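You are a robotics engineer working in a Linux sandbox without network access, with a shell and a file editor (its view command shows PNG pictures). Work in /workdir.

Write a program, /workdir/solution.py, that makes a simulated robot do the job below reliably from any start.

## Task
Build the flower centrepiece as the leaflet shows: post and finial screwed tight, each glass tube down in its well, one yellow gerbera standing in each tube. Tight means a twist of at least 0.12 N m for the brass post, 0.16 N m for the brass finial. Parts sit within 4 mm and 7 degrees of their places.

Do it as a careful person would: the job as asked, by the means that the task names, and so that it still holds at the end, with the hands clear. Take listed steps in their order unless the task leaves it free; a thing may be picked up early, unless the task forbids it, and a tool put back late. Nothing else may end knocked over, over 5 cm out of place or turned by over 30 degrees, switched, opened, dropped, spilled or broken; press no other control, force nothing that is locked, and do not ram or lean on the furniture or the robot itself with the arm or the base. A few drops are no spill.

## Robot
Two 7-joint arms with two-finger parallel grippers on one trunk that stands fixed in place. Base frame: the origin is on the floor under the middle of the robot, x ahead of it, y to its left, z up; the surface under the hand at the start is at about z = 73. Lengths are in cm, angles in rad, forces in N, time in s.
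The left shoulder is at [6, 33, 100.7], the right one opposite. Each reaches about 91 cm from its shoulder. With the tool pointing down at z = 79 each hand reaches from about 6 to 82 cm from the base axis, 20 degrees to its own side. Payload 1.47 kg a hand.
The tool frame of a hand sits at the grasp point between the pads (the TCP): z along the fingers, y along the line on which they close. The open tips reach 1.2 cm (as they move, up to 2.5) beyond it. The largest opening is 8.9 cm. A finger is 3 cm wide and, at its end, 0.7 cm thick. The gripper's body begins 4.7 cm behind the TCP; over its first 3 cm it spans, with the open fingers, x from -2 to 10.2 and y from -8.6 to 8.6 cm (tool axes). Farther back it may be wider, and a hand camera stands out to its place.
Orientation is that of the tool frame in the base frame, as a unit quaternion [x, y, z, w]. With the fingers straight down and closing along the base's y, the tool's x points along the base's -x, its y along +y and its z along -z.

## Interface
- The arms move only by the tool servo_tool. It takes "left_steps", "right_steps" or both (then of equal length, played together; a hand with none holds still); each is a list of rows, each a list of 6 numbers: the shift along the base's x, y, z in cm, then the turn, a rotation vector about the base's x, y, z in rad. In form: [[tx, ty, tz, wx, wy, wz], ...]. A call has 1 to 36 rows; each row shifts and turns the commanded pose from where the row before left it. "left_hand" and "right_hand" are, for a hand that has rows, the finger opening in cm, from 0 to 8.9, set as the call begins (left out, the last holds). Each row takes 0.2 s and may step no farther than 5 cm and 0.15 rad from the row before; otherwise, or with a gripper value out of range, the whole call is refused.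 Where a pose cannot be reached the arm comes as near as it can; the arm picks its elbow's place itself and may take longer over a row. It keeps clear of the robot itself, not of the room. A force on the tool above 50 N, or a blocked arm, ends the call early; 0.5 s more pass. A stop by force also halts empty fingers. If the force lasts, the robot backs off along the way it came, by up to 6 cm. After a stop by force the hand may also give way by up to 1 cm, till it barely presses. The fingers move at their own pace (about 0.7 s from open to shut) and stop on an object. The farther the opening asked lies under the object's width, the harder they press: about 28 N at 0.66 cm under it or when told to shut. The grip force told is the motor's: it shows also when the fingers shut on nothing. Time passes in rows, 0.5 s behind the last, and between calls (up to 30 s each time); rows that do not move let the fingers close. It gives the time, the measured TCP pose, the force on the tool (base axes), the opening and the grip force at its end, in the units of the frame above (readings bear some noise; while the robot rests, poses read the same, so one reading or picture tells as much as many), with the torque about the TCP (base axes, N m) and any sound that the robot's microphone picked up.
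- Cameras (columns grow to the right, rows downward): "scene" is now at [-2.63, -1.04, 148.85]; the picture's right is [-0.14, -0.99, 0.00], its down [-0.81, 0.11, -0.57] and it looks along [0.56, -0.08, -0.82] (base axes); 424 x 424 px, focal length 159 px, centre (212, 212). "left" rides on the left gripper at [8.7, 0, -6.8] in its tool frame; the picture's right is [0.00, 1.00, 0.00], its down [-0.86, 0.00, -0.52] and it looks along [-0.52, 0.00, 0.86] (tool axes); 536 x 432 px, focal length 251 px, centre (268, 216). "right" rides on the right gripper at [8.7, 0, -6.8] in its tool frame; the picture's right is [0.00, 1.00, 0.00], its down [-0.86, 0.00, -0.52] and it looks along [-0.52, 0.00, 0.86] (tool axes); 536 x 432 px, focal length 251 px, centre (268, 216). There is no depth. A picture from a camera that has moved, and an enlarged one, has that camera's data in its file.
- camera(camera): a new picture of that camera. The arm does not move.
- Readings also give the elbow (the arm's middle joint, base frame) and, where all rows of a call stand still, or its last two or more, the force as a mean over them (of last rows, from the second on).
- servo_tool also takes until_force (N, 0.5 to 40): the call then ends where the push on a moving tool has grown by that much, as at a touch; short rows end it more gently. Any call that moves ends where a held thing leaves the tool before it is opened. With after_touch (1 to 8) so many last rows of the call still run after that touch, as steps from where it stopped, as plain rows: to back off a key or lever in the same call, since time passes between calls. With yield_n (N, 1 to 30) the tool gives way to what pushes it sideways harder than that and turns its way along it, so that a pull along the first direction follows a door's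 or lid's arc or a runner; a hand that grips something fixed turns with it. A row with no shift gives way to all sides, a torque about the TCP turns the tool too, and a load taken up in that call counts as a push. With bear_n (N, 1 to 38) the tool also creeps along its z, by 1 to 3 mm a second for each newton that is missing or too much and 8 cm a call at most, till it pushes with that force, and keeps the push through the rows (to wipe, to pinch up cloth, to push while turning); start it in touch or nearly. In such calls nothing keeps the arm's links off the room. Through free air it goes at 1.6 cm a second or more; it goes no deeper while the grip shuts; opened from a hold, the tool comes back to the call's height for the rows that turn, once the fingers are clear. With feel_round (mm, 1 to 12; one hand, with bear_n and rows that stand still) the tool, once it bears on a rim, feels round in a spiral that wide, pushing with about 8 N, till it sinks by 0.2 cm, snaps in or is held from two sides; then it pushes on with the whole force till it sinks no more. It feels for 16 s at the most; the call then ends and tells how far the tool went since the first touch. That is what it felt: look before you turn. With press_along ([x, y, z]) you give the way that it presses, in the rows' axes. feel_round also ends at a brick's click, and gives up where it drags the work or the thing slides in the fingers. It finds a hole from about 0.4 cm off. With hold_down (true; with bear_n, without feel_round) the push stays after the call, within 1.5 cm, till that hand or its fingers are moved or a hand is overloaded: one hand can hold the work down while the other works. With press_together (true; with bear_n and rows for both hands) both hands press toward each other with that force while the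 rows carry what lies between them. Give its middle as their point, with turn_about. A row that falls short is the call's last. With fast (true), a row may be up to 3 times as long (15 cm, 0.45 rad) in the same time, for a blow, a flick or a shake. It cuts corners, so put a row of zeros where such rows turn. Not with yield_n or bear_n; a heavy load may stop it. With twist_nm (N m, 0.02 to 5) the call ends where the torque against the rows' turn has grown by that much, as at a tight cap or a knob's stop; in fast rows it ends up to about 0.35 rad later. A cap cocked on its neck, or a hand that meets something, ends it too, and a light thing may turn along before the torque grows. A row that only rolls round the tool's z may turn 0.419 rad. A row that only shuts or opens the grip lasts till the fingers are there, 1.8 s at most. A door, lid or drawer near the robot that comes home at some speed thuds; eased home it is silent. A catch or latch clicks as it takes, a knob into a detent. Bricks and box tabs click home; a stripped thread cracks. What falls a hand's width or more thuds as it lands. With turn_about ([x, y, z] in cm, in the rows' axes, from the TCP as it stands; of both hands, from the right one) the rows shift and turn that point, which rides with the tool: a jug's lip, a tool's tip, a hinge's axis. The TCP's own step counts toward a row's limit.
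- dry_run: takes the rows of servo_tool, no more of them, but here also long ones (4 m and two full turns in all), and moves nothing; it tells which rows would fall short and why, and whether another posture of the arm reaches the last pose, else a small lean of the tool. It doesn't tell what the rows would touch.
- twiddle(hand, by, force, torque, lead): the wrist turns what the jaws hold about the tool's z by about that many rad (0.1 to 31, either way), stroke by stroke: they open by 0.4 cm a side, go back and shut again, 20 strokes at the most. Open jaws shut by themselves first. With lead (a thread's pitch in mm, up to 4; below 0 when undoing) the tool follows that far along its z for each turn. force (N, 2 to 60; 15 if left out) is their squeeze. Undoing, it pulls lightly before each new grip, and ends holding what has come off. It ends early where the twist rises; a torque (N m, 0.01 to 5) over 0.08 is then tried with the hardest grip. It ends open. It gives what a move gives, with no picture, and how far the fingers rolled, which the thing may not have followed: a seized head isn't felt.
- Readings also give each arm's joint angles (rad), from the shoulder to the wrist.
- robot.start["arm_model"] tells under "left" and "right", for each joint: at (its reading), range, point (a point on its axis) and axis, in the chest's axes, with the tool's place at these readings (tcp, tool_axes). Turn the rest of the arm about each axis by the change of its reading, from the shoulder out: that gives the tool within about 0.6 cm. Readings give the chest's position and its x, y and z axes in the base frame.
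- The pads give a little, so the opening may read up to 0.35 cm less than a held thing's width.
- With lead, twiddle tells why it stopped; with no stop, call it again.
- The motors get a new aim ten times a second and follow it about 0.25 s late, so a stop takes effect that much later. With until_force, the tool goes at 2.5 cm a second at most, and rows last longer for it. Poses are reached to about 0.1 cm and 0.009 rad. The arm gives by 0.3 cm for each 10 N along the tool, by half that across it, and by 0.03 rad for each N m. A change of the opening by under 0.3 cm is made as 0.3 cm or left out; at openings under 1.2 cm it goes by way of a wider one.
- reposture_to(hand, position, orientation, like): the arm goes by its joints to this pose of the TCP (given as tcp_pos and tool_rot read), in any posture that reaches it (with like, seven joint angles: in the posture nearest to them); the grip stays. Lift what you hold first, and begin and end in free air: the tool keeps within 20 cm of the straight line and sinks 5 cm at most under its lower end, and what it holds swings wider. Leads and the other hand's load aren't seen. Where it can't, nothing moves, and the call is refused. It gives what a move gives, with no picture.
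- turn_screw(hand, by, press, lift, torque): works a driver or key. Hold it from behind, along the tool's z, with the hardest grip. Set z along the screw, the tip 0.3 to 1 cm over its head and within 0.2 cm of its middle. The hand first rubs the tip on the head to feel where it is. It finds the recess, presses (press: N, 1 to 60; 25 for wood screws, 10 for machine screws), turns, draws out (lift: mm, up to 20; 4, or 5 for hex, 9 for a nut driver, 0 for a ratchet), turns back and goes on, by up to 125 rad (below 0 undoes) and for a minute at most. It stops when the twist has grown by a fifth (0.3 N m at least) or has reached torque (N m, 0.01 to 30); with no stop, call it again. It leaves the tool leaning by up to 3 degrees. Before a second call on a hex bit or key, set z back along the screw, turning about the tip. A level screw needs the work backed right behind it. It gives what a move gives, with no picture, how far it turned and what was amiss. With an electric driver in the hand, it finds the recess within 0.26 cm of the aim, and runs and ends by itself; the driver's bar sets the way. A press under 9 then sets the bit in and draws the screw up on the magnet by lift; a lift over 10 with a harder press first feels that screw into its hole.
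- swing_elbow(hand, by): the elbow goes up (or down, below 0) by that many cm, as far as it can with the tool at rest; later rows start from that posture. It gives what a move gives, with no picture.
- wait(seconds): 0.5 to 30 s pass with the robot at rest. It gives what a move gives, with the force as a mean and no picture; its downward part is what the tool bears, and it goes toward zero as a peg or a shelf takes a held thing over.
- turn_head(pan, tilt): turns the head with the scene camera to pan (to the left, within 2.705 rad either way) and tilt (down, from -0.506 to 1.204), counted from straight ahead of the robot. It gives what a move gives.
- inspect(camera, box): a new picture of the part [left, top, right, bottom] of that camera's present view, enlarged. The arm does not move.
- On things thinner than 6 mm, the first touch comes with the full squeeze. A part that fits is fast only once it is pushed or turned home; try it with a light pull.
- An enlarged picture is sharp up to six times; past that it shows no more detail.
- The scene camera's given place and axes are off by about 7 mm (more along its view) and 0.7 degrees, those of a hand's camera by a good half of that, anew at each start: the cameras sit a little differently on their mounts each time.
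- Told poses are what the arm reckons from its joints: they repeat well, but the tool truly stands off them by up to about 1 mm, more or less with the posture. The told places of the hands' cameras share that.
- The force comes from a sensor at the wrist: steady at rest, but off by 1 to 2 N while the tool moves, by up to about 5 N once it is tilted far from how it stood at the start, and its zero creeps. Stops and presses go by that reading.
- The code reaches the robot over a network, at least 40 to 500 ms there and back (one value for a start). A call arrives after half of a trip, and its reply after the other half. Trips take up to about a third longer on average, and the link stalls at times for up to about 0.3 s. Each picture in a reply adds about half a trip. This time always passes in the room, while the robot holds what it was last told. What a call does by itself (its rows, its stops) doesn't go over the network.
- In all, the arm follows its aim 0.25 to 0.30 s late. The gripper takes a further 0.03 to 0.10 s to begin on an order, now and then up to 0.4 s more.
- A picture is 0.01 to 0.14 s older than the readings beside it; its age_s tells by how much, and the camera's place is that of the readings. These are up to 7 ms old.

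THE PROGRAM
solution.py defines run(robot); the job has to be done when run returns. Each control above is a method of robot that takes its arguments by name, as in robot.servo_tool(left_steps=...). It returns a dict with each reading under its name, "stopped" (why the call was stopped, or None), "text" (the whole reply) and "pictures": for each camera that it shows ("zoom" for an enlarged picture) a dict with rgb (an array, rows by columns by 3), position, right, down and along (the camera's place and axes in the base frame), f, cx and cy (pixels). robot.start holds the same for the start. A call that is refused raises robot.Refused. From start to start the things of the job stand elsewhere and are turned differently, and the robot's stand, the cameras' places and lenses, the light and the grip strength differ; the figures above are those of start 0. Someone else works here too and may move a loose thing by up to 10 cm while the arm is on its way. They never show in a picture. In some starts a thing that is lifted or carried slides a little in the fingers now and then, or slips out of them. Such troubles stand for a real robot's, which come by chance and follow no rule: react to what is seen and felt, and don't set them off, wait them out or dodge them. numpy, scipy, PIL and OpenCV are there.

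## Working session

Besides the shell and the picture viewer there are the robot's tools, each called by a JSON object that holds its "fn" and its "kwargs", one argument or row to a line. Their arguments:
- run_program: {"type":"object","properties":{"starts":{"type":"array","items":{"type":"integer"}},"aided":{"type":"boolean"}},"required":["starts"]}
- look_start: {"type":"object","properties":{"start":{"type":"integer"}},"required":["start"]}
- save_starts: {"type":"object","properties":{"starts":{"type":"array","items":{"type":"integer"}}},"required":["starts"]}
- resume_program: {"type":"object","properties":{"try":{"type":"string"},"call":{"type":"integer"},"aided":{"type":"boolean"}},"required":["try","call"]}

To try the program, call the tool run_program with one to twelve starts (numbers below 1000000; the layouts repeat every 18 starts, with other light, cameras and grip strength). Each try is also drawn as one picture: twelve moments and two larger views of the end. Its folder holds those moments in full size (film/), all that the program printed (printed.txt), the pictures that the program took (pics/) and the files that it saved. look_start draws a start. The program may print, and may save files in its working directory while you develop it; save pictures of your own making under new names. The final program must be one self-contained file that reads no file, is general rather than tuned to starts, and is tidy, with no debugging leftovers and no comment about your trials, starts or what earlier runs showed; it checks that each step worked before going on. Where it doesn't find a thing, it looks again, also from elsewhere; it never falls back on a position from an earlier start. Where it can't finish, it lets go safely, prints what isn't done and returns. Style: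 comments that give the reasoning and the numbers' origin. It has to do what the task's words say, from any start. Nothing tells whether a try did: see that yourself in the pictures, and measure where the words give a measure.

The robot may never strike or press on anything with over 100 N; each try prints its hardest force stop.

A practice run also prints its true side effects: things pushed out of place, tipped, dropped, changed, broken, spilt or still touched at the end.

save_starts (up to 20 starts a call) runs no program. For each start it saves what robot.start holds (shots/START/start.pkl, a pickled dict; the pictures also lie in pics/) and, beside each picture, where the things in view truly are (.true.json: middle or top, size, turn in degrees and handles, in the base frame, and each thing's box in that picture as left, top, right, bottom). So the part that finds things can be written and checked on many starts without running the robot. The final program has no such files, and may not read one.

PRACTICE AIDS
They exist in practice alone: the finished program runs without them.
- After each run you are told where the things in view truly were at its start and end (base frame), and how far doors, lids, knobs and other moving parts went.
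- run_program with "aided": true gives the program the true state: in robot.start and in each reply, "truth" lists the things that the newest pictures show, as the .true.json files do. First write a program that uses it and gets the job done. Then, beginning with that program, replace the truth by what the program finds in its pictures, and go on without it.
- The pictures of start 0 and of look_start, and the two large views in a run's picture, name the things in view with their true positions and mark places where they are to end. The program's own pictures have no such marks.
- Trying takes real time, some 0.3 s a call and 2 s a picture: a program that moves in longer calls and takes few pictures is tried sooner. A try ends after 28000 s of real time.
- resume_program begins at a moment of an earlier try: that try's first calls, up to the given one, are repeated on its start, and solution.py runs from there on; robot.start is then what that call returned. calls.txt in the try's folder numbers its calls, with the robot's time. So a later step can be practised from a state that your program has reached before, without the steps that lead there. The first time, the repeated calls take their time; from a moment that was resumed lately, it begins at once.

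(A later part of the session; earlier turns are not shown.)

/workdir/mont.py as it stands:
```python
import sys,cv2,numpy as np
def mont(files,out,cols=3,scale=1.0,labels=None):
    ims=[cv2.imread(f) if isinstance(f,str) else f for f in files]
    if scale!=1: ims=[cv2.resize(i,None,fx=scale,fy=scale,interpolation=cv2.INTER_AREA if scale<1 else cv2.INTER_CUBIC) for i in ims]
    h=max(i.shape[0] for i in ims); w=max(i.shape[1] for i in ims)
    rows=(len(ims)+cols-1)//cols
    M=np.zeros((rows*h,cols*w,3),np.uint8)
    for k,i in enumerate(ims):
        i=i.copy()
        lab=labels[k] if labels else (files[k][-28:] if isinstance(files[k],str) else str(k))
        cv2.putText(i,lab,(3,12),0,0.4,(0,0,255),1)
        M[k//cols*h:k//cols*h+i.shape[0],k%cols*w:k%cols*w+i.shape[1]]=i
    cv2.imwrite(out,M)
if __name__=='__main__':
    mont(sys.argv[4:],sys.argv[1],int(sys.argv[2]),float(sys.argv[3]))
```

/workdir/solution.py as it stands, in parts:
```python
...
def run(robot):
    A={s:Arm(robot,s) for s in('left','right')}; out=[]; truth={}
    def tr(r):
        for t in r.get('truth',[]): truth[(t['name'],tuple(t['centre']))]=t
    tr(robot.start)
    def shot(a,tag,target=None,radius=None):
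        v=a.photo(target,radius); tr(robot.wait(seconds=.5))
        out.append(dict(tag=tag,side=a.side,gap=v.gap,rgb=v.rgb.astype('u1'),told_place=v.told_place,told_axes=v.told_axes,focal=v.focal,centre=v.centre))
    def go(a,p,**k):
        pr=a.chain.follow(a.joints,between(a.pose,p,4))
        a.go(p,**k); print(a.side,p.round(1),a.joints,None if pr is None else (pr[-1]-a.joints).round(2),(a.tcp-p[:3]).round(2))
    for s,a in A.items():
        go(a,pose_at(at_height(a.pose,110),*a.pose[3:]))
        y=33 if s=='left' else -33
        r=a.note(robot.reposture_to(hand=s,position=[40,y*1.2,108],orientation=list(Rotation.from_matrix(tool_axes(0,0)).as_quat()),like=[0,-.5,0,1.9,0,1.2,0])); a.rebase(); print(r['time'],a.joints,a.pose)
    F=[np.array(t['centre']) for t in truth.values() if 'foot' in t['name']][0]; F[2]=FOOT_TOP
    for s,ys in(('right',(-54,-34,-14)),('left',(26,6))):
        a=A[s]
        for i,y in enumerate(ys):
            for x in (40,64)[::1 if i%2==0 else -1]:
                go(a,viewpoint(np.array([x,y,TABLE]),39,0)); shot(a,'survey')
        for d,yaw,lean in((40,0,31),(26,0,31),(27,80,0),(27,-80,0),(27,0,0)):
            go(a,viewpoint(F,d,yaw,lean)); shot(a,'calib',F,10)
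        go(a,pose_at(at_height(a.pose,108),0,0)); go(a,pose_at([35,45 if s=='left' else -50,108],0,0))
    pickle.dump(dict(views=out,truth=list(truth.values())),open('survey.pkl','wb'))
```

{"fn": "run_program", "kwargs": {
  "starts": [18],
  "aided": true
}}

```text
start 18: the program ran to its end; ended at 140 s after 88 calls; force stops 0; side effects: none; picture: runs/009_start18/film.png
truly, at the start (base frame, cm): marble foot middle [49.5, -6.4, 74.5], turned 6.0 degrees; five-ring tube holder middle [61.9, -39.1, 73.8], turned -151.0 degrees; glass flower tube middle [42.0, -30.4, 78.0], turned -15.0 degrees; glass flower tube middle [36.4, -14.8, 78.0], turned -39.0 degrees; glass flower tube middle [33.1, -2.3, 78.0], turned 4.0 degrees; glass flower tube middle [33.2, -28.6, 78.0], turned -178.0 degrees; glass flower tube middle [62.5, -8.7, 78.0], turned 22.0 degrees; yellow silk gerbera middle [42.8, 19.8, 75.9], turned -86.0 degrees; yellow silk gerbera middle [49.4, 24.5, 75.9], turned 94.0 degrees; yellow silk gerbera middle [53.6, 17.5, 75.9], turned -86.0 degrees; yellow silk gerbera middle [60.1, 22.3, 75.9], turned 94.0 degrees; yellow silk gerbera middle [64.3, 15.3, 75.9], turned -86.0 degrees; brass post middle [41.1, -38.1, 74.1], turned -136.0 degrees; brass finial middle [32.7, -39.3, 74.4], turned 166.0 degrees; wooden tube stand middle [49.0, -22.8, 73.8], turned -90.0 degrees; wooden flower rest middle [54.2, 20.5, 74.6], turned -102.0 degrees
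truly, at the end (base frame, cm): marble foot middle [49.5, -6.4, 74.5], turned 6.0 degrees; five-ring tube holder middle [61.9, -39.1, 73.8], turned -151.0 degrees; glass flower tube middle [42.0, -30.4, 78.0], turned -15.0 degrees; glass flower tube middle [36.4, -14.8, 78.0], turned -39.0 degrees; glass flower tube middle [33.1, -2.3, 78.0], turned 4.0 degrees; glass flower tube middle [33.2, -28.6, 78.0], turned -178.0 degrees; glass flower tube middle [62.5, -8.7, 78.0], turned 22.0 degrees; yellow silk gerbera middle [42.8, 19.8, 75.9], turned -86.0 degrees; yellow silk gerbera middle [49.4, 24.5, 75.9], turned 94.0 degrees; yellow silk gerbera middle [53.6, 17.5, 75.9], turned -86.0 degrees; yellow silk gerbera middle [60.1, 22.3, 75.9], turned 94.0 degrees; yellow silk gerbera middle [64.3, 15.3, 75.9], turned -86.0 degrees; brass post middle [41.1, -38.1, 74.1], turned -136.0 degrees; brass finial middle [32.7, -39.3, 74.4], turned 166.0 degrees; crank knob middle [37.5, 42.0, 74.7], turned -90.0 degrees; spinner crank middle [37.5, 51.9, 74.4], turned -90.0 degrees
45.6 -6.4 90.5  0.  31. ] [-0.094 -0.122  0.737  2.487 -0.681  0.386  1.241] [-0.01 -0.    0.01  0.    0.01 -0.    0.  ] [-0.01  0.06 -0.  ]
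right [50.4 -1.2 91.1 80.   0. ] [ 0.119  0.351  0.567  1.813 -0.216  1.038 -0.628] [-0.  0.  0. -0. -0.  0.  0.] [-0.01 -0.06  0.02]
right [ 50.4 -11.6  91.1 -80.    0. ] [ 0.246  0.136  0.211  2.044 -0.033  0.96   1.864] [-0.01  0.    0.01  0.   -0.    0.    0.01] [0.02 0.1  0.12]
right [54.8 -6.4 91.1  0.   0. ] [ 0.194  0.356  0.351  1.765 -0.141  1.049  0.593] [-0.01 -0.    0.01  0.01 -0.   -0.01  0.  ] [0.04 0.04 0.09]
right [ 54.8  -6.4 108.    0.    0. ] [ 0.215  0.3    0.36   1.353 -0.106  1.508  0.565] [-0.01 -0.01  0.01  0.02  0.   -0.01  0.  ] [ 0.01 -0.03  0.02]
right [ 35. -50. 108.   0.   0.] [-0.241 -0.499 -0.22   2.173 -0.101  1.457 -0.429] [ 0.01  0.   -0.01 -0.   -0.01  0.    0.01] [-0.07  0.07  0.  ]
left [ 36.1  26.  101.7   0.   31.1] [ 0.031 -1.091  0.26   2.859  0.159  0.829  0.134] [-0.   -0.01  0.    0.01  0.01 -0.   -0.  ] [ 0.03 -0.07  0.04]
left [ 60.1  26.  101.7   0.   31.1] [-0.216 -0.106  0.353  2.218 -0.073  0.492  0.194] [-0.03 -0.01  0.03  0.01  0.   -0.01  0.01] [0.06 0.   0.07]
left [ 60.1   6.  101.7   0.   31.1] [-0.012  0.148  0.567  1.913 -0.553  0.698  0.885] [-0.03 -0.    0.04  0.01 -0.01 -0.01  0.01] [0.09 0.01 0.07]
left [ 36.1   6.  101.7   0.   31.1] [ 0.262 -0.609  0.578  2.529 -0.103  0.756  0.878] [-0.02 -0.01  0.01  0.    0.02 -0.   -0.02] [ 0.   -0.07  0.1 ]
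left [ 45.7  -6.4 104.5   0.   31. ] [ 0.003  0.047  0.935  1.92  -0.59   0.939  1.227] [-0.04 -0.01  0.04  0.01  0.   -0.01 -0.  ] [ 0.07 -0.07  0.05]
left [45.6 -6.4 90.5  0.  31. ] [ 0.119  0.278  0.822  2.086 -0.997  0.756  1.606] [-0.02  0.01  0.02  0.   -0.01  0.    0.  ] [-0.02 -0.1   0.06]
left [50.4 -1.2 91.1 80.   0. ] [ 0.023  0.452  0.749  1.738 -0.342  1.08   2.279] [ 0.02 -0.01 -0.03  0.    0.01  0.   -0.01] [ 0.09 -0.12  0.06]
left [ 50.4 -11.6  91.1 -80.    0. ] [ 0.105  0.908  1.117  1.326 -0.801  1.382 -0.199] [ 0. -0. -0.  0. -0. -0.  0.] [0.06 0.04 0.03]
left [54.8 -6.4 91.1  0.   0. ] [ 0.08   0.789  0.915  1.351 -0.621  1.297  1.009] [-0.   -0.   -0.    0.01  0.   -0.01  0.  ] [ 0.06 -0.08  0.08]
left [ 54.8  -6.4 108.    0.    0. ] [ 0.344  0.785  0.846  0.73  -0.569  1.787  0.876] [-0.03 -0.    0.05  0.03 -0.03 -0.    0.02] [ 0.16 -0.07  0.02]
left [ 35.  45. 108.   0.   0.] [-0.766 -0.579  0.271  2.22   0.148  1.487 -0.555] [-0.02 -0.02  0.01  0.01  0.01  0.   -0.01] [ 0.17 -0.07  0.02]
```

```bash
cd /workdir && cat > sv.py <<'EOF'
import pickle,sys,glob
from mont import mont
f=glob.glob(f'runs/*_start{sys.argv[1]}/survey.pkl')[-1]
S=pickle.load(open(f,'rb'))['views']
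idx=[int(a) for a in sys.argv[4:]] or range(len(S))
mont([S[i]['rgb'][:,:,::-1].copy() for i in idx],'view/a.png',int(sys.argv[2]),float(sys.argv[3]),labels=[f"{i} {S[i]['tag']} {S[i]['side']}" for i in idx])
EOF
python3 sv.py 18 5 0.7
```

```text
(no output)
```

View /workdir/view/a.png

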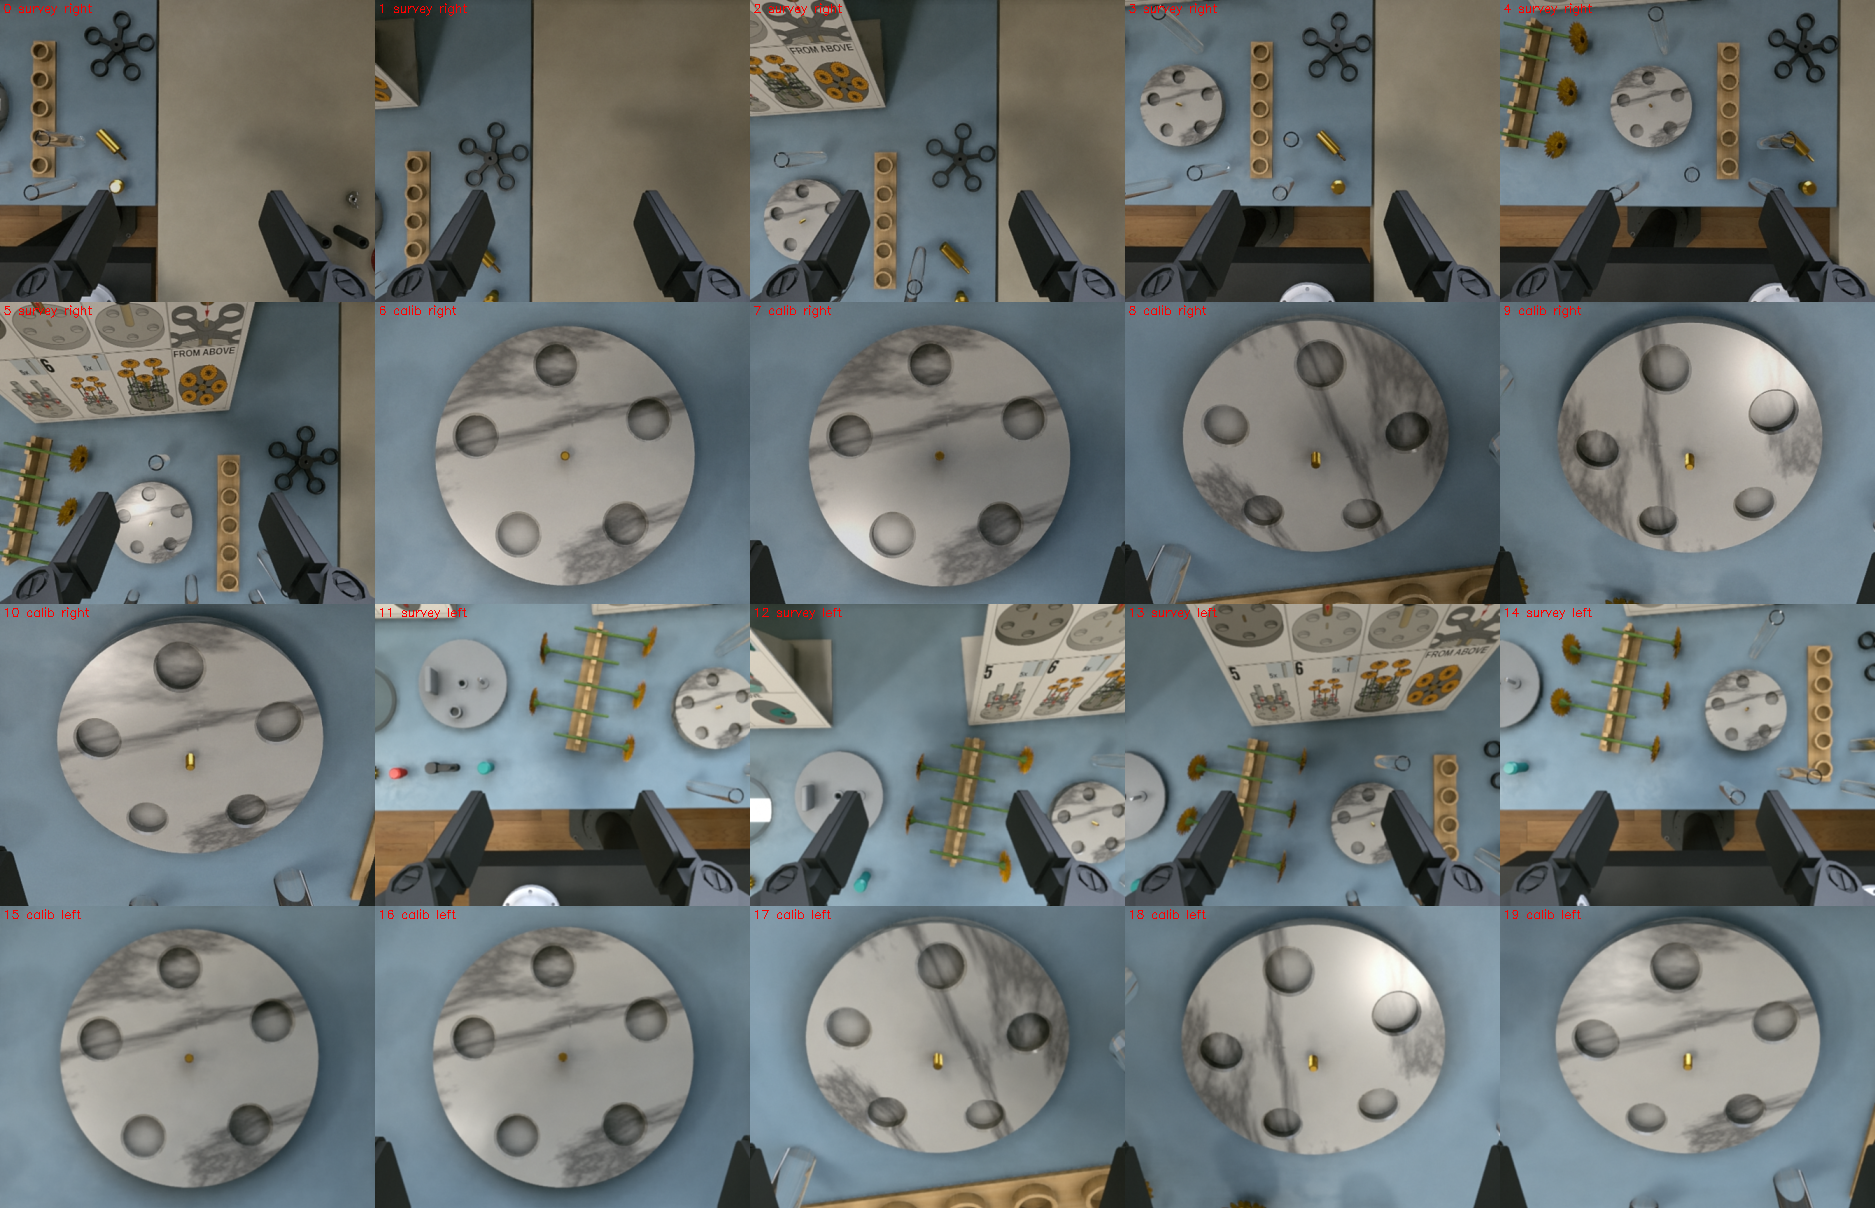

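```bash
cd /workdir && python3 - <<'EOF'
s=open('solution.py').read()
s=s.replace("a.go(p,**k); print(a.side,p.round(1),a.joints,None if pr is None else (pr[-1]-a.joints).round(2),(a.tcp-p[:3]).round(2))","a.go(p,**k)\n        if pr is None: print('nopred',a.side,p.round(1),a.joints)")
s=s.replace("; print(r['time'],a.joints,a.pose)","")
s=s.replace("(40,64)[::","(36,53,70)[::").replace("(-54,-34,-14)","(-52,-33,-14)").replace("(26,6)","(24,5)")
open('solution.py','w').write(s)
EOF
```

```text
(no output)
```

{"fn": "run_program", "kwargs": {
  "starts": [19,20,21,22,23,24,25,26,27],
  "aided": true
}}

```text
start 19: the program ran to its end; ended at 136 s after 108 calls; force stops 0; side effects: none; picture: runs/010_start19/film.png
truly, at the start (base frame, cm): marble foot middle [46.1, -7.5, 74.5], turned -19.0 degrees; five-ring tube holder middle [57.1, -43.8, 73.8], turned -171.0 degrees; glass flower tube middle [68.0, -23.3, 74.3], turned -80.0 degrees; glass flower tube middle [32.8, 7.7, 78.0], turned -150.0 degrees; glass flower tube middle [59.7, -9.1, 78.0], turned 179.0 degrees; glass flower tube middle [35.2, -34.2, 78.0], turned -126.0 degrees; glass flower tube middle [68.4, -10.6, 78.0], turned -103.0 degrees; yellow silk gerbera middle [45.5, 14.0, 75.9], turned -69.0 degrees; yellow silk gerbera middle [50.4, 20.4, 75.9], turned 111.0 degrees; yellow silk gerbera middle [56.5, 15.1, 75.9], turned -69.0 degrees; yellow silk gerbera middle [61.4, 21.5, 75.9], turned 111.0 degrees; yellow silk gerbera middle [67.4, 16.1, 75.9], turned -69.0 degrees; brass post middle [34.7, -39.0, 74.1], turned 175.0 degrees; brass finial middle [44.9, -34.4, 74.4], turned 103.0 degrees; wooden flower rest middle [56.2, 18.0, 74.6], turned -84.0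 degrees; wooden tube stand middle [48.2, -24.1, 73.8], turned -86.0 degrees
truly, at the end (base frame, cm): marble foot middle [46.1, -7.5, 74.5], turned -19.0 degrees; five-ring tube holder middle [57.1, -43.8, 73.8], turned -171.0 degrees; glass flower tube middle [68.0, -23.3, 74.3], turned -80.0 degrees; glass flower tube middle [32.8, 7.7, 78.0], turned -150.0 degrees; glass flower tube middle [59.7, -9.1, 78.0], turned 179.0 degrees; glass flower tube middle [35.2, -34.2, 78.0], turned -126.0 degrees; glass flower tube middle [68.4, -10.6, 78.0], turned -103.0 degrees; yellow silk gerbera middle [45.5, 14.0, 75.9], turned -69.0 degrees; yellow silk gerbera middle [50.4, 20.4, 75.9], turned 111.0 degrees; yellow silk gerbera middle [56.5, 15.1, 75.9], turned -69.0 degrees; yellow silk gerbera middle [61.4, 21.5, 75.9], turned 111.0 degrees; yellow silk gerbera middle [67.4, 16.1, 75.9], turned -69.0 degrees; brass post middle [34.7, -39.0, 74.1], turned 175.0 degrees; brass finial middle [44.9, -34.4, 74.4], turned 103.0 degrees; crank knob middle [37.5, 42.0, 74.7], turned -90.0 degrees; spinner crank middle [37.5, 51.9, 74.4], turned -90.0 degrees

start 20: the program ran to its end; ended at 180 s after 108 calls; force stops 0; side effects: none; picture: runs/010_start20/film.png
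truly, at the start (base frame, cm): marble foot middle [59.4, -22.2, 74.5], turned -2.0 degrees; five-ring tube holder middle [63.7, -51.6, 73.8], turned 2.0 degrees; glass flower tube middle [45.2, -21.0, 78.0], turned -86.0 degrees; glass flower tube middle [51.5, -50.4, 78.0], turned -110.0 degrees; glass flower tube middle [72.2, -39.7, 78.0], turned -71.0 degrees; glass flower tube middle [44.6, -54.2, 78.0], turned -44.0 degrees; glass flower tube middle [51.1, -56.4, 78.0], turned 137.0 degrees; yellow silk gerbera middle [44.4, -1.7, 75.9], turned -60.0 degrees; yellow silk gerbera middle [48.2, 5.4, 75.9], turned 120.0 degrees; yellow silk gerbera middle [55.1, 1.0, 75.9], turned -60.0 degrees; yellow silk gerbera middle [58.9, 8.2, 75.9], turned 120.0 degrees; yellow silk gerbera middle [65.7, 3.8, 75.9], turned -60.0 degrees; brass post middle [34.1, -37.1, 74.1], turned 137.0 degrees; brass finial middle [49.9, -44.3, 74.4], turned 60.0 degrees; wooden tube stand middle [54.0, -37.8, 73.8], turned -90.0 degrees; wooden flower rest middle [54.3, 3.9, 74.6], turned -75.0 degrees
truly, at the end (base frame, cm): marble foot middle [59.4, -22.2, 74.5], turned -2.0 degrees; five-ring tube holder middle [63.7, -51.6, 73.8], turned 2.0 degrees; glass flower tube middle [45.2, -21.0, 78.0], turned -86.0 degrees; glass flower tube middle [51.5, -50.4, 78.0], turned -110.0 degrees; glass flower tube middle [72.2, -39.7, 78.0], turned -71.0 degrees; glass flower tube middle [44.6, -54.2, 78.0], turned -44.0 degrees; glass flower tube middle [51.1, -56.4, 78.0], turned 137.0 degrees; yellow silk gerbera middle [44.4, -1.7, 75.9], turned -60.0 degrees; yellow silk gerbera middle [48.2, 5.4, 75.9], turned 120.0 degrees; yellow silk gerbera middle [55.1, 1.0, 75.9], turned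 -60.0 degrees; yellow silk gerbera middle [58.9, 8.2, 75.9], turned 120.0 degrees; yellow silk gerbera middle [65.7, 3.8, 75.9], turned -60.0 degrees; brass post middle [34.1, -37.1, 74.1], turned 137.0 degrees; brass finial middle [49.9, -44.3, 74.4], turned 60.0 degrees; brake button middle [41.5, 46.0, 74.2], turned -90.0 degrees; spinner crank middle [42.5, 36.9, 74.4], turned -90.0 degrees
nopred left [ 60.3 -17.   91.1  80.    0. ] [ 0.826  1.241  0.604  0.375 -0.948  1.532  1.447]
nopred left [ 60.3 -27.4  91.1 -80.    0. ] [ 0.667  1.328  0.995  0.342 -0.77   1.278 -0.473]
nopred left [ 64.7 -22.2  91.1   0.    0. ] [ 0.77   1.264  0.562  0.363 -0.84   1.325  0.948]
nopred left [ 64.7 -22.2 108.    0.    0. ] [ 0.771  1.237  0.548  0.374 -0.826  1.333  0.941]
nopred left [ 35.  45. 108.   0.   0.] [-0.3   -1.021 -0.36   3.019 -0.093  0.782 -0.552]

start 21: the program ran to its end; ended at 131 s after 108 calls; force stops 0; side effects: none; picture: runs/010_start21/film.png
truly, at the start (base frame, cm): marble foot middle [50.3, -12.3, 74.5], turned 1.0 degrees; five-ring tube holder middle [58.5, -41.3, 73.8], turned 111.0 degrees; glass flower tube middle [33.6, -18.9, 78.0], turned 64.0 degrees; glass flower tube middle [64.0, -20.4, 78.0], turned 2.0 degrees; glass flower tube middle [32.8, -11.6, 78.0], turned 35.0 degrees; glass flower tube middle [43.4, -48.0, 78.0], turned 150.0 degrees; glass flower tube middle [66.5, -13.7, 78.0], turned 97.0 degrees; yellow silk gerbera middle [35.6, 10.6, 75.9], turned -80.0 degrees; yellow silk gerbera middle [41.6, 16.0, 75.9], turned 100.0 degrees; yellow silk gerbera middle [46.5, 9.6, 75.9], turned -80.0 degrees; yellow silk gerbera middle [52.5, 15.0, 75.9], turned 100.0 degrees; yellow silk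 gerbera middle [57.5, 8.6, 75.9], turned -80.0 degrees; brass post middle [37.7, -3.9, 74.1], turned -50.0 degrees; brass finial middle [38.6, -35.0, 74.4], turned 39.0 degrees; wooden flower rest middle [46.8, 12.5, 74.6], turned -95.0 degrees; wooden tube stand middle [49.0, -27.8, 73.8], turned -90.0 degrees
truly, at the end (base frame, cm): marble foot middle [50.3, -12.3, 74.5], turned 1.0 degrees; five-ring tube holder middle [58.5, -41.3, 73.8], turned 111.0 degrees; glass flower tube middle [33.6, -18.9, 78.0], turned 64.0 degrees; glass flower tube middle [64.0, -20.4, 78.0], turned 2.0 degrees; glass flower tube middle [32.8, -11.6, 78.0], turned 35.0 degrees; glass flower tube middle [43.4, -48.0, 78.0], turned 150.0 degrees; glass flower tube middle [66.5, -13.7, 78.0], turned 97.0 degrees; yellow silk gerbera middle [35.6, 10.6, 75.9], turned -80.0 degrees; yellow silk gerbera middle [41.6, 16.0, 75.9], turned 100.0 degrees; yellow silk gerbera middle [46.5, 9.6, 75.9], turned -80.0 degrees; yellow silk gerbera middle [52.5, 15.0, 75.9], turned 100.0 degrees; yellow silk gerbera middle [57.5, 8.6, 75.9], turned -80.0 degrees; brass post middle [37.7, -3.9, 74.1], turned -50.0 degrees; brass finial middle [38.6, -35.0, 74.4], turned 39.0 degrees; crank knob middle [37.5, 37.0, 74.7], turned -90.0 degrees; spinner crank middle [37.5, 46.9, 74.4], turned -90.0 degrees
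nopred left [ 55.6 -12.3 108.    0.    0. ] [ 0.588  1.028  0.747  0.412 -0.641  1.796  0.869]

start 22: the program ran to its end; ended at 135 s after 108 calls; force stops 0; side effects: none; picture: runs/010_start22/film.png
truly, at the start (base frame, cm): marble foot middle [48.4, -12.7, 74.5], turned -7.0 degrees; five-ring tube holder middle [53.0, -47.0, 73.8], turned 177.0 degrees; glass flower tube middle [34.5, -41.2, 78.0], turned 87.0 degrees; glass flower tube middle [35.3, -5.3, 78.0], turned -81.0 degrees; glass flower tube middle [33.9, -19.8, 78.0], turned -137.0 degrees; glass flower tube middle [69.9, -46.3, 78.0], turned 21.0 degrees; glass flower tube middle [61.3, -8.3, 78.0], turned 72.0 degrees; yellow silk gerbera middle [34.4, 10.0, 75.9], turned -70.0 degrees; yellow silk gerbera middle [39.4, 16.4, 75.9], turned 110.0 degrees; yellow silk gerbera middle [45.3, 10.9, 75.9], turned -70.0 degrees; yellow silk gerbera middle [50.4, 17.2, 75.9], turned 110.0 degrees; yellow silk gerbera middle [56.3, 11.7, 75.9], turned -70.0 degrees; brass post middle [42.0, -43.6, 74.1], turned 98.0 degrees; brass finial middle [35.9, -34.7, 74.4], turned 145.0 degrees; wooden flower rest middle [45.1, 13.8, 74.6], turned -86.0 degrees; wooden tube stand middle [49.0, -27.8, 73.8], turned -90.0 degrees
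truly, at the end (base frame, cm): marble foot middle [48.4, -12.7, 74.5], turned -7.0 degrees; five-ring tube holder middle [53.0, -47.0, 73.8], turned 177.0 degrees; glass flower tube middle [34.5, -41.2, 78.0], turned 87.0 degrees; glass flower tube middle [35.3, -5.3, 78.0], turned -81.0 degrees; glass flower tube middle [33.9, -19.8, 78.0], turned -137.0 degrees; glass flower tube middle [69.9, -46.3, 78.0], turned 21.0 degrees; glass flower tube middle [61.3, -8.3, 78.0], turned 72.0 degrees; yellow silk gerbera middle [34.4, 10.0, 75.9], turned -70.0 degrees; yellow silk gerbera middle [39.4, 16.4, 75.9], turned 110.0 degrees; yellow silk gerbera middle [45.3, 10.9, 75.9], turned -70.0 degrees; yellow silk gerbera middle [50.4, 17.2, 75.9], turned 110.0 degrees; yellow silk gerbera middle [56.3, 11.7, 75.9], turned -70.0 degrees; brass post middle [42.0, -43.6, 74.1], turned 98.0 degrees; brass finial middle [35.9, -34.7, 74.4], turned 145.0 degrees; crank knob middle [37.5, 37.0, 74.7], turned -90.0 degrees; spinner crank middle [37.5, 46.9, 74.4], turned -90.0 degrees
nopred left [ 53.7 -12.7 108.    0.    0. ] [ 0.654  1.016  0.724  0.316 -0.632  1.874  0.871]
nopred left [ 35.  45. 108.   0.   0.] [-0.679 -0.59   0.215  2.337  0.124  1.382 -0.524]

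start 23: the program ran to its end; ended at 135 s after 108 calls; force stops 0; side effects: none; picture: runs/010_start23/film.png
truly, at the start (base frame, cm): marble foot middle [54.7, -6.8, 74.5], turned -95.0 degrees; five-ring tube holder middle [63.0, -36.9, 73.8], turned 80.0 degrees; glass flower tube middle [35.4, -39.4, 78.0], turned -115.0 degrees; glass flower tube middle [69.1, -12.6, 78.0], turned 140.0 degrees; glass flower tube middle [49.5, -30.8, 78.0], turned 22.0 degrees; glass flower tube middle [71.6, -19.1, 78.0], turned -109.0 degrees; glass flower tube middle [69.6, 1.9, 78.0], turned 82.0 degrees; yellow silk gerbera middle [44.1, 17.1, 75.9], turned -74.0 degrees; yellow silk gerbera middle [49.5, 23.1, 75.9], turned 106.0 degrees; yellow silk gerbera middle [55.1, 17.2, 75.9], turned -74.0 degrees; yellow silk gerbera middle [60.5, 23.2, 75.9], turned 106.0 degrees; yellow silk gerbera middle [66.1, 17.2, 75.9], turned -74.0 degrees; brass post middle [41.2, -32.4, 74.1], turned -38.0 degrees; brass finial middle [43.4, -41.7, 74.4], turned 56.0 degrees; wooden tube stand middle [54.0, -22.8, 73.8], turned -90.0 degrees; wooden flower rest middle [55.0, 20.1, 74.6], turned -90.0 degrees
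truly, at the end (base frame, cm): marble foot middle [54.7, -6.8, 74.5], turned -95.0 degrees; five-ring tube holder middle [63.0, -36.9, 73.8], turned 80.0 degrees; glass flower tube middle [35.4, -39.4, 78.0], turned -115.0 degrees; glass flower tube middle [69.1, -12.6, 78.0], turned 140.0 degrees; glass flower tube middle [49.5, -30.8, 78.0], turned 22.0 degrees; glass flower tube middle [71.6, -19.1, 78.0], turned -109.0 degrees; glass flower tube middle [69.6, 1.9, 78.0], turned 82.0 degrees; yellow silk gerbera middle [44.1, 17.1, 75.9], turned -74.0 degrees; yellow silk gerbera middle [49.5, 23.1, 75.9], turned 106.0 degrees; yellow silk gerbera middle [55.1, 17.2, 75.9], turned -74.0 degrees; yellow silk gerbera middle [60.5, 23.2, 75.9], turned 106.0 degrees; yellow silk gerbera middle [66.1, 17.2, 75.9], turned -74.0 degrees; brass post middle [41.2, -32.4, 74.1], turned -38.0 degrees; brass finial middle [43.4, -41.7, 74.4], turned 56.0 degrees; crank knob middle [42.5, 42.0, 74.7], turned -90.0 degrees; spinner crank middle [42.5, 51.9, 74.4], turned -90.0 degrees
nopred left [ 60.   -6.8 108.    0.    0. ] [ 0.503  1.014  0.635  0.417 -0.543  1.78   0.752]

start 24: the program ran to its end; ended at 177 s after 108 calls; force stops 0; side effects: none; picture: runs/010_start24/film.png
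truly, at the start (base frame, cm): marble foot middle [50.4, -9.0, 74.5], turned -8.0 degrees; five-ring tube holder middle [64.6, -36.6, 73.8], turned 166.0 degrees; glass flower tube middle [51.0, -34.3, 78.0], turned -80.0 degrees; glass flower tube middle [33.8, -39.0, 78.0], turned -178.0 degrees; glass flower tube middle [34.1, -0.8, 78.0], turned 141.0 degrees; glass flower tube middle [31.7, -28.7, 78.0], turned -107.0 degrees; glass flower tube middle [37.0, -16.3, 78.0], turned 122.0 degrees; yellow silk gerbera middle [35.3, 16.0, 75.9], turned -68.0 degrees; yellow silk gerbera middle [40.1, 22.6, 75.9], turned 112.0 degrees; yellow silk gerbera middle [46.2, 17.3, 75.9], turned -68.0 degrees; yellow silk gerbera middle [51.0, 23.9, 75.9], turned 112.0 degrees; yellow silk gerbera middle [57.2, 18.6, 75.9], turned -68.0 degrees; brass post middle [40.9, -44.6, 74.1], turned 119.0 degrees; brass finial middle [39.2, -35.9, 74.4], turned -91.0 degrees; wooden flower rest middle [45.9, 20.3, 74.6], turned -83.0 degrees; wooden tube stand middle [49.0, -22.8, 73.8], turned -90.0 degrees
truly, at the end (base frame, cm): marble foot middle [50.4, -9.0, 74.5], turned -8.0 degrees; five-ring tube holder middle [64.6, -36.6, 73.8], turned 166.0 degrees; glass flower tube middle [51.0, -34.3, 78.0], turned -80.0 degrees; glass flower tube middle [33.8, -39.0, 78.0], turned -178.0 degrees; glass flower tube middle [34.1, -0.8, 78.0], turned 141.0 degrees; glass flower tube middle [31.7, -28.7, 78.0], turned -107.0 degrees; glass flower tube middle [37.0, -16.3, 78.0], turned 122.0 degrees; yellow silk gerbera middle [35.3, 16.0, 75.9], turned -68.0 degrees; yellow silk gerbera middle [40.1, 22.6, 75.9], turned 112.0 degrees; yellow silk gerbera middle [46.2, 17.3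, 75.9], turned -68.0 degrees; yellow silk gerbera middle [51.0, 23.9, 75.9], turned 112.0 degrees; yellow silk gerbera middle [57.2, 18.6, 75.9], turned -68.0 degrees; brass post middle [40.9, -44.6, 74.1], turned 119.0 degrees; brass finial middle [39.2, -35.9, 74.4], turned -91.0 degrees; crank knob middle [37.5, 42.0, 74.7], turned -90.0 degrees; spinner crank middle [37.5, 51.9, 74.4], turned -90.0 degrees
nopred left [ 55.7  -9.  108.    0.    0. ] [ 0.545  0.951  0.738  0.412 -0.607  1.866  0.829]
nopred left [ 35.  45. 108.   0.   0.] [-0.702 -0.581  0.227  2.288  0.127  1.426 -0.531]

start 25: the program ran to its end; ended at 173 s after 108 calls; force stops 0; side effects: none; picture: runs/010_start25/film.png
truly, at the start (base frame, cm): marble foot middle [55.7, -22.4, 74.5], turned 7.0 degrees; five-ring tube holder middle [68.9, -53.8, 73.8], turned -3.0 degrees; glass flower tube middle [38.9, -19.8, 78.0], turned -11.0 degrees; glass flower tube middle [42.3, -54.7, 78.0], turned -106.0 degrees; glass flower tube middle [57.7, -43.1, 78.5], turned -75.0 degrees; glass flower tube middle [40.1, -30.6, 78.0], turned 16.0 degrees; glass flower tube middle [69.3, -30.1, 78.0], turned 41.0 degrees; yellow silk gerbera middle [46.8, 1.8, 75.9], turned -81.0 degrees; yellow silk gerbera middle [53.0, 7.0, 75.9], turned 99.0 degrees; yellow silk gerbera middle [57.7, 0.4, 75.9], turned -81.0 degrees; yellow silk gerbera middle [63.9, 5.6, 75.9], turned 99.0 degrees; yellow silk gerbera middle [68.6, -0.9, 75.9], turned -81.0 degrees; brass post middle [52.8, -54.0, 74.1], turned -165.0 degrees; brass finial middle [35.9, -43.3, 74.4], turned -30.0 degrees; wooden tube stand middle [54.7, -40.7, 73.8], turned -95.0 degrees; wooden flower rest middle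 [58.1, 3.4, 74.6], turned -97.0 degrees
truly, at the end (base frame, cm): marble foot middle [55.7, -22.4, 74.5], turned 7.0 degrees; five-ring tube holder middle [68.9, -53.8, 73.8], turned -3.0 degrees; glass flower tube middle [38.9, -19.8, 78.0], turned -11.0 degrees; glass flower tube middle [42.3, -54.7, 78.0], turned -106.0 degrees; glass flower tube middle [57.7, -43.1, 78.5], turned -75.0 degrees; glass flower tube middle [40.1, -30.6, 78.0], turned 16.0 degrees; glass flower tube middle [69.3, -30.1, 78.0], turned 41.0 degrees; yellow silk gerbera middle [46.8, 1.8, 75.9], turned -81.0 degrees; yellow silk gerbera middle [53.0, 7.0, 75.9], turned 99.0 degrees; yellow silk gerbera middle [57.7, 0.4, 75.9], turned -81.0 degrees; yellow silk gerbera middle [63.9, 5.6, 75.9], turned 99.0 degrees; yellow silk gerbera middle [68.6, -0.9, 75.9], turned -81.0 degrees; brass post middle [52.8, -54.0, 74.1], turned -165.0 degrees; brass finial middle [35.9, -43.3, 74.4], turned -30.0 degrees; brake button middle [41.5, 46.0, 74.2], turned -90.0 degrees; spinner crank middle [42.5, 36.9, 74.4], turned -90.0 degrees
nopred left [ 56.6 -17.2  91.1  80.    0. ] [ 0.819  1.21   0.644  0.41  -0.908  1.625  1.646]
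nopred left [ 56.6 -27.6  91.1 -80.    0. ] [ 0.695  1.318  1.061  0.353 -0.862  1.365 -0.503]
nopred left [ 61.  -22.4  91.1   0.    0. ] [ 0.696  1.173  0.686  0.553 -0.885  1.349  0.97 ]
nopred left [ 61.  -22.4 108.    0.    0. ] [ 0.792  1.23   0.6    0.337 -0.806  1.433  0.887]
nopred left [ 35.  45. 108.   0.   0.] [-0.387 -0.883 -0.169  2.923  0.065  0.836 -0.653]

start 26: the program ran to its end; ended at 140 s after 108 calls; force stops 0; side effects: none; picture: runs/010_start26/film.png
truly, at the start (base frame, cm): marble foot middle [58.4, -15.7, 74.5], turned -1.0 degrees; five-ring tube holder middle [66.8, -46.0, 73.8], turned 172.0 degrees; glass flower tube middle [35.6, -52.0, 78.0], turned -133.0 degrees; glass flower tube middle [37.3, -41.7, 78.0], turned -35.0 degrees; glass flower tube middle [51.1, -43.2, 78.0], turned -9.0 degrees; glass flower tube middle [70.9, -11.6, 78.0], turned -166.0 degrees; glass flower tube middle [41.6, -19.8, 78.0], turned -53.0 degrees; yellow silk gerbera middle [43.1, 1.7, 75.9], turned -67.0 degrees; yellow silk gerbera middle [47.8, 8.3, 75.9], turned 113.0 degrees; yellow silk gerbera middle [54.0, 3.1, 75.9], turned -67.0 degrees; yellow silk gerbera middle [58.7, 9.6, 75.9], turned 113.0 degrees; yellow silk gerbera middle [64.9, 4.4, 75.9], turned -67.0 degrees; brass post middle [33.7, -36.8, 74.1], turned 176.0 degrees; brass finial middle [42.9, -45.2, 74.4], turned 174.0 degrees; wooden flower rest middle [53.7, 6.0, 74.6], turned -83.0 degrees; wooden tube stand middle [54.0, -32.8, 73.8], turned -90.0 degrees
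truly, at the end (base frame, cm): marble foot middle [58.4, -15.7, 74.5], turned -1.0 degrees; five-ring tube holder middle [66.8, -46.0, 73.8], turned 172.0 degrees; glass flower tube middle [35.6, -52.0, 78.0], turned -133.0 degrees; glass flower tube middle [37.3, -41.7, 78.0], turned -35.0 degrees; glass flower tube middle [51.1, -43.2, 78.0], turned -9.0 degrees; glass flower tube middle [70.9, -11.6, 78.0], turned -166.0 degrees; glass flower tube middle [41.6, -19.8, 78.0], turned -53.0 degrees; yellow silk gerbera middle [43.1, 1.7, 75.9], turned -67.0 degrees; yellow silk gerbera middle [47.8, 8.3, 75.9], turned 113.0 degrees; yellow silk gerbera middle [54.0, 3.1, 75.9], turned -67.0 degrees; yellow silk gerbera middle [58.7, 9.6, 75.9], turned 113.0 degrees; yellow silk gerbera middle [64.9, 4.4, 75.9], turned -67.0 degrees; brass post middle [33.7, -36.8, 74.1], turned 176.0 degrees; brass finial middle [42.9, -45.2, 74.4], turned 174.0 degrees; brake button middle [41.5, 51.0, 74.2], turned -90.0 degrees; spinner crank middle [42.5, 41.9, 74.4], turned -90.0 degrees
nopred left [ 59.3 -20.9  91.1 -80.    0. ] [ 0.625  1.216  0.6    0.34  -0.564  1.635  1.384]
nopred left [ 63.7 -15.7  91.1   0.    0. ] [ 0.607  1.161  0.099  0.401 -0.091  1.58   2.55 ]
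nopred left [ 63.7 -15.7 108.    0.    0. ] [ 0.614  1.127  0.066  0.44  -0.063  1.566  2.543]
nopred left [ 35.  45. 108.   0.   0.] [ 0.    -0.442 -0.567  2.553 -0.272  0.979  1.531]

start 27: the program ran to its end; ended at 139 s after 108 calls; force stops 0; side effects: none; picture: runs/010_start27/film.png
truly, at the start (base frame, cm): marble foot middle [52.4, -12.6, 74.5], turned 94.0 degrees; five-ring tube holder middle [48.6, -51.9, 73.8], turned -136.0 degrees; glass flower tube middle [32.3, -34.8, 78.0], turned -95.0 degrees; glass flower tube middle [31.3, -28.3, 78.0], turned -19.0 degrees; glass flower tube middle [65.0, -19.2, 78.0], turned 127.0 degrees; glass flower tube middle [36.0, -4.2, 78.0], turned 47.0 degrees; glass flower tube middle [49.4, -32.3, 78.0], turned -3.0 degrees; yellow silk gerbera middle [39.1, 14.0, 75.9], turned -87.0 degrees; yellow silk gerbera middle [45.7, 18.6, 75.9], turned 93.0 degrees; yellow silk gerbera middle [49.8, 11.6, 75.9], turned -87.0 degrees; yellow silk gerbera middle [56.5, 16.3, 75.9], turned 93.0 degrees; yellow silk gerbera middle [60.6, 9.3, 75.9], turned -87.0 degrees; brass post middle [45.0, -38.3, 74.1], turned 167.0 degrees; brass finial middle [35.2, -18.9, 74.4], turned 159.0 degrees; wooden flower rest middle [50.5, 14.5, 74.6], turned -102.0 degrees; wooden tube stand middle [49.0, -27.8, 73.8], turned -90.0 degrees
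truly, at the end (base frame, cm): marble foot middle [52.4, -12.6, 74.5], turned 94.0 degrees; five-ring tube holder middle [48.6, -51.9, 73.8], turned -136.0 degrees; glass flower tube middle [32.3, -34.8, 78.0], turned -95.0 degrees; glass flower tube middle [31.3, -28.3, 78.0], turned -19.0 degrees; glass flower tube middle [65.0, -19.2, 78.0], turned 127.0 degrees; glass flower tube middle [36.0, -4.2, 78.0], turned 47.0 degrees; glass flower tube middle [49.4, -32.3, 78.0], turned -3.0 degrees; yellow silk gerbera middle [39.1, 14.0, 75.9], turned -87.0 degrees; yellow silk gerbera middle [45.7, 18.6, 75.9], turned 93.0 degrees; yellow silk gerbera middle [49.8, 11.6, 75.9], turned -87.0 degrees; yellow silk gerbera middle [56.5, 16.3, 75.9], turned 93.0 degrees; yellow silk gerbera middle [60.6, 9.3, 75.9], turned -87.0 degrees; brass post middle [45.0, -38.3, 74.1], turned 167.0 degrees; brass finial middle [35.2, -18.9, 74.4], turned 159.0 degrees; spinner crank middle [37.5, 46.9, 74.4], turned -90.0 degrees; crank knob middle [37.5, 37.0, 74.7], turned -90.0 degrees
nopred left [ 57.7 -12.6 108.    0.    0. ] [ 0.588  1.101  0.738  0.38  -0.654  1.738  0.845]
nopred left [ 35.  45. 108.   0.   0.] [-0.752 -0.581  0.298  2.506  0.183  1.201 -0.572]
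```

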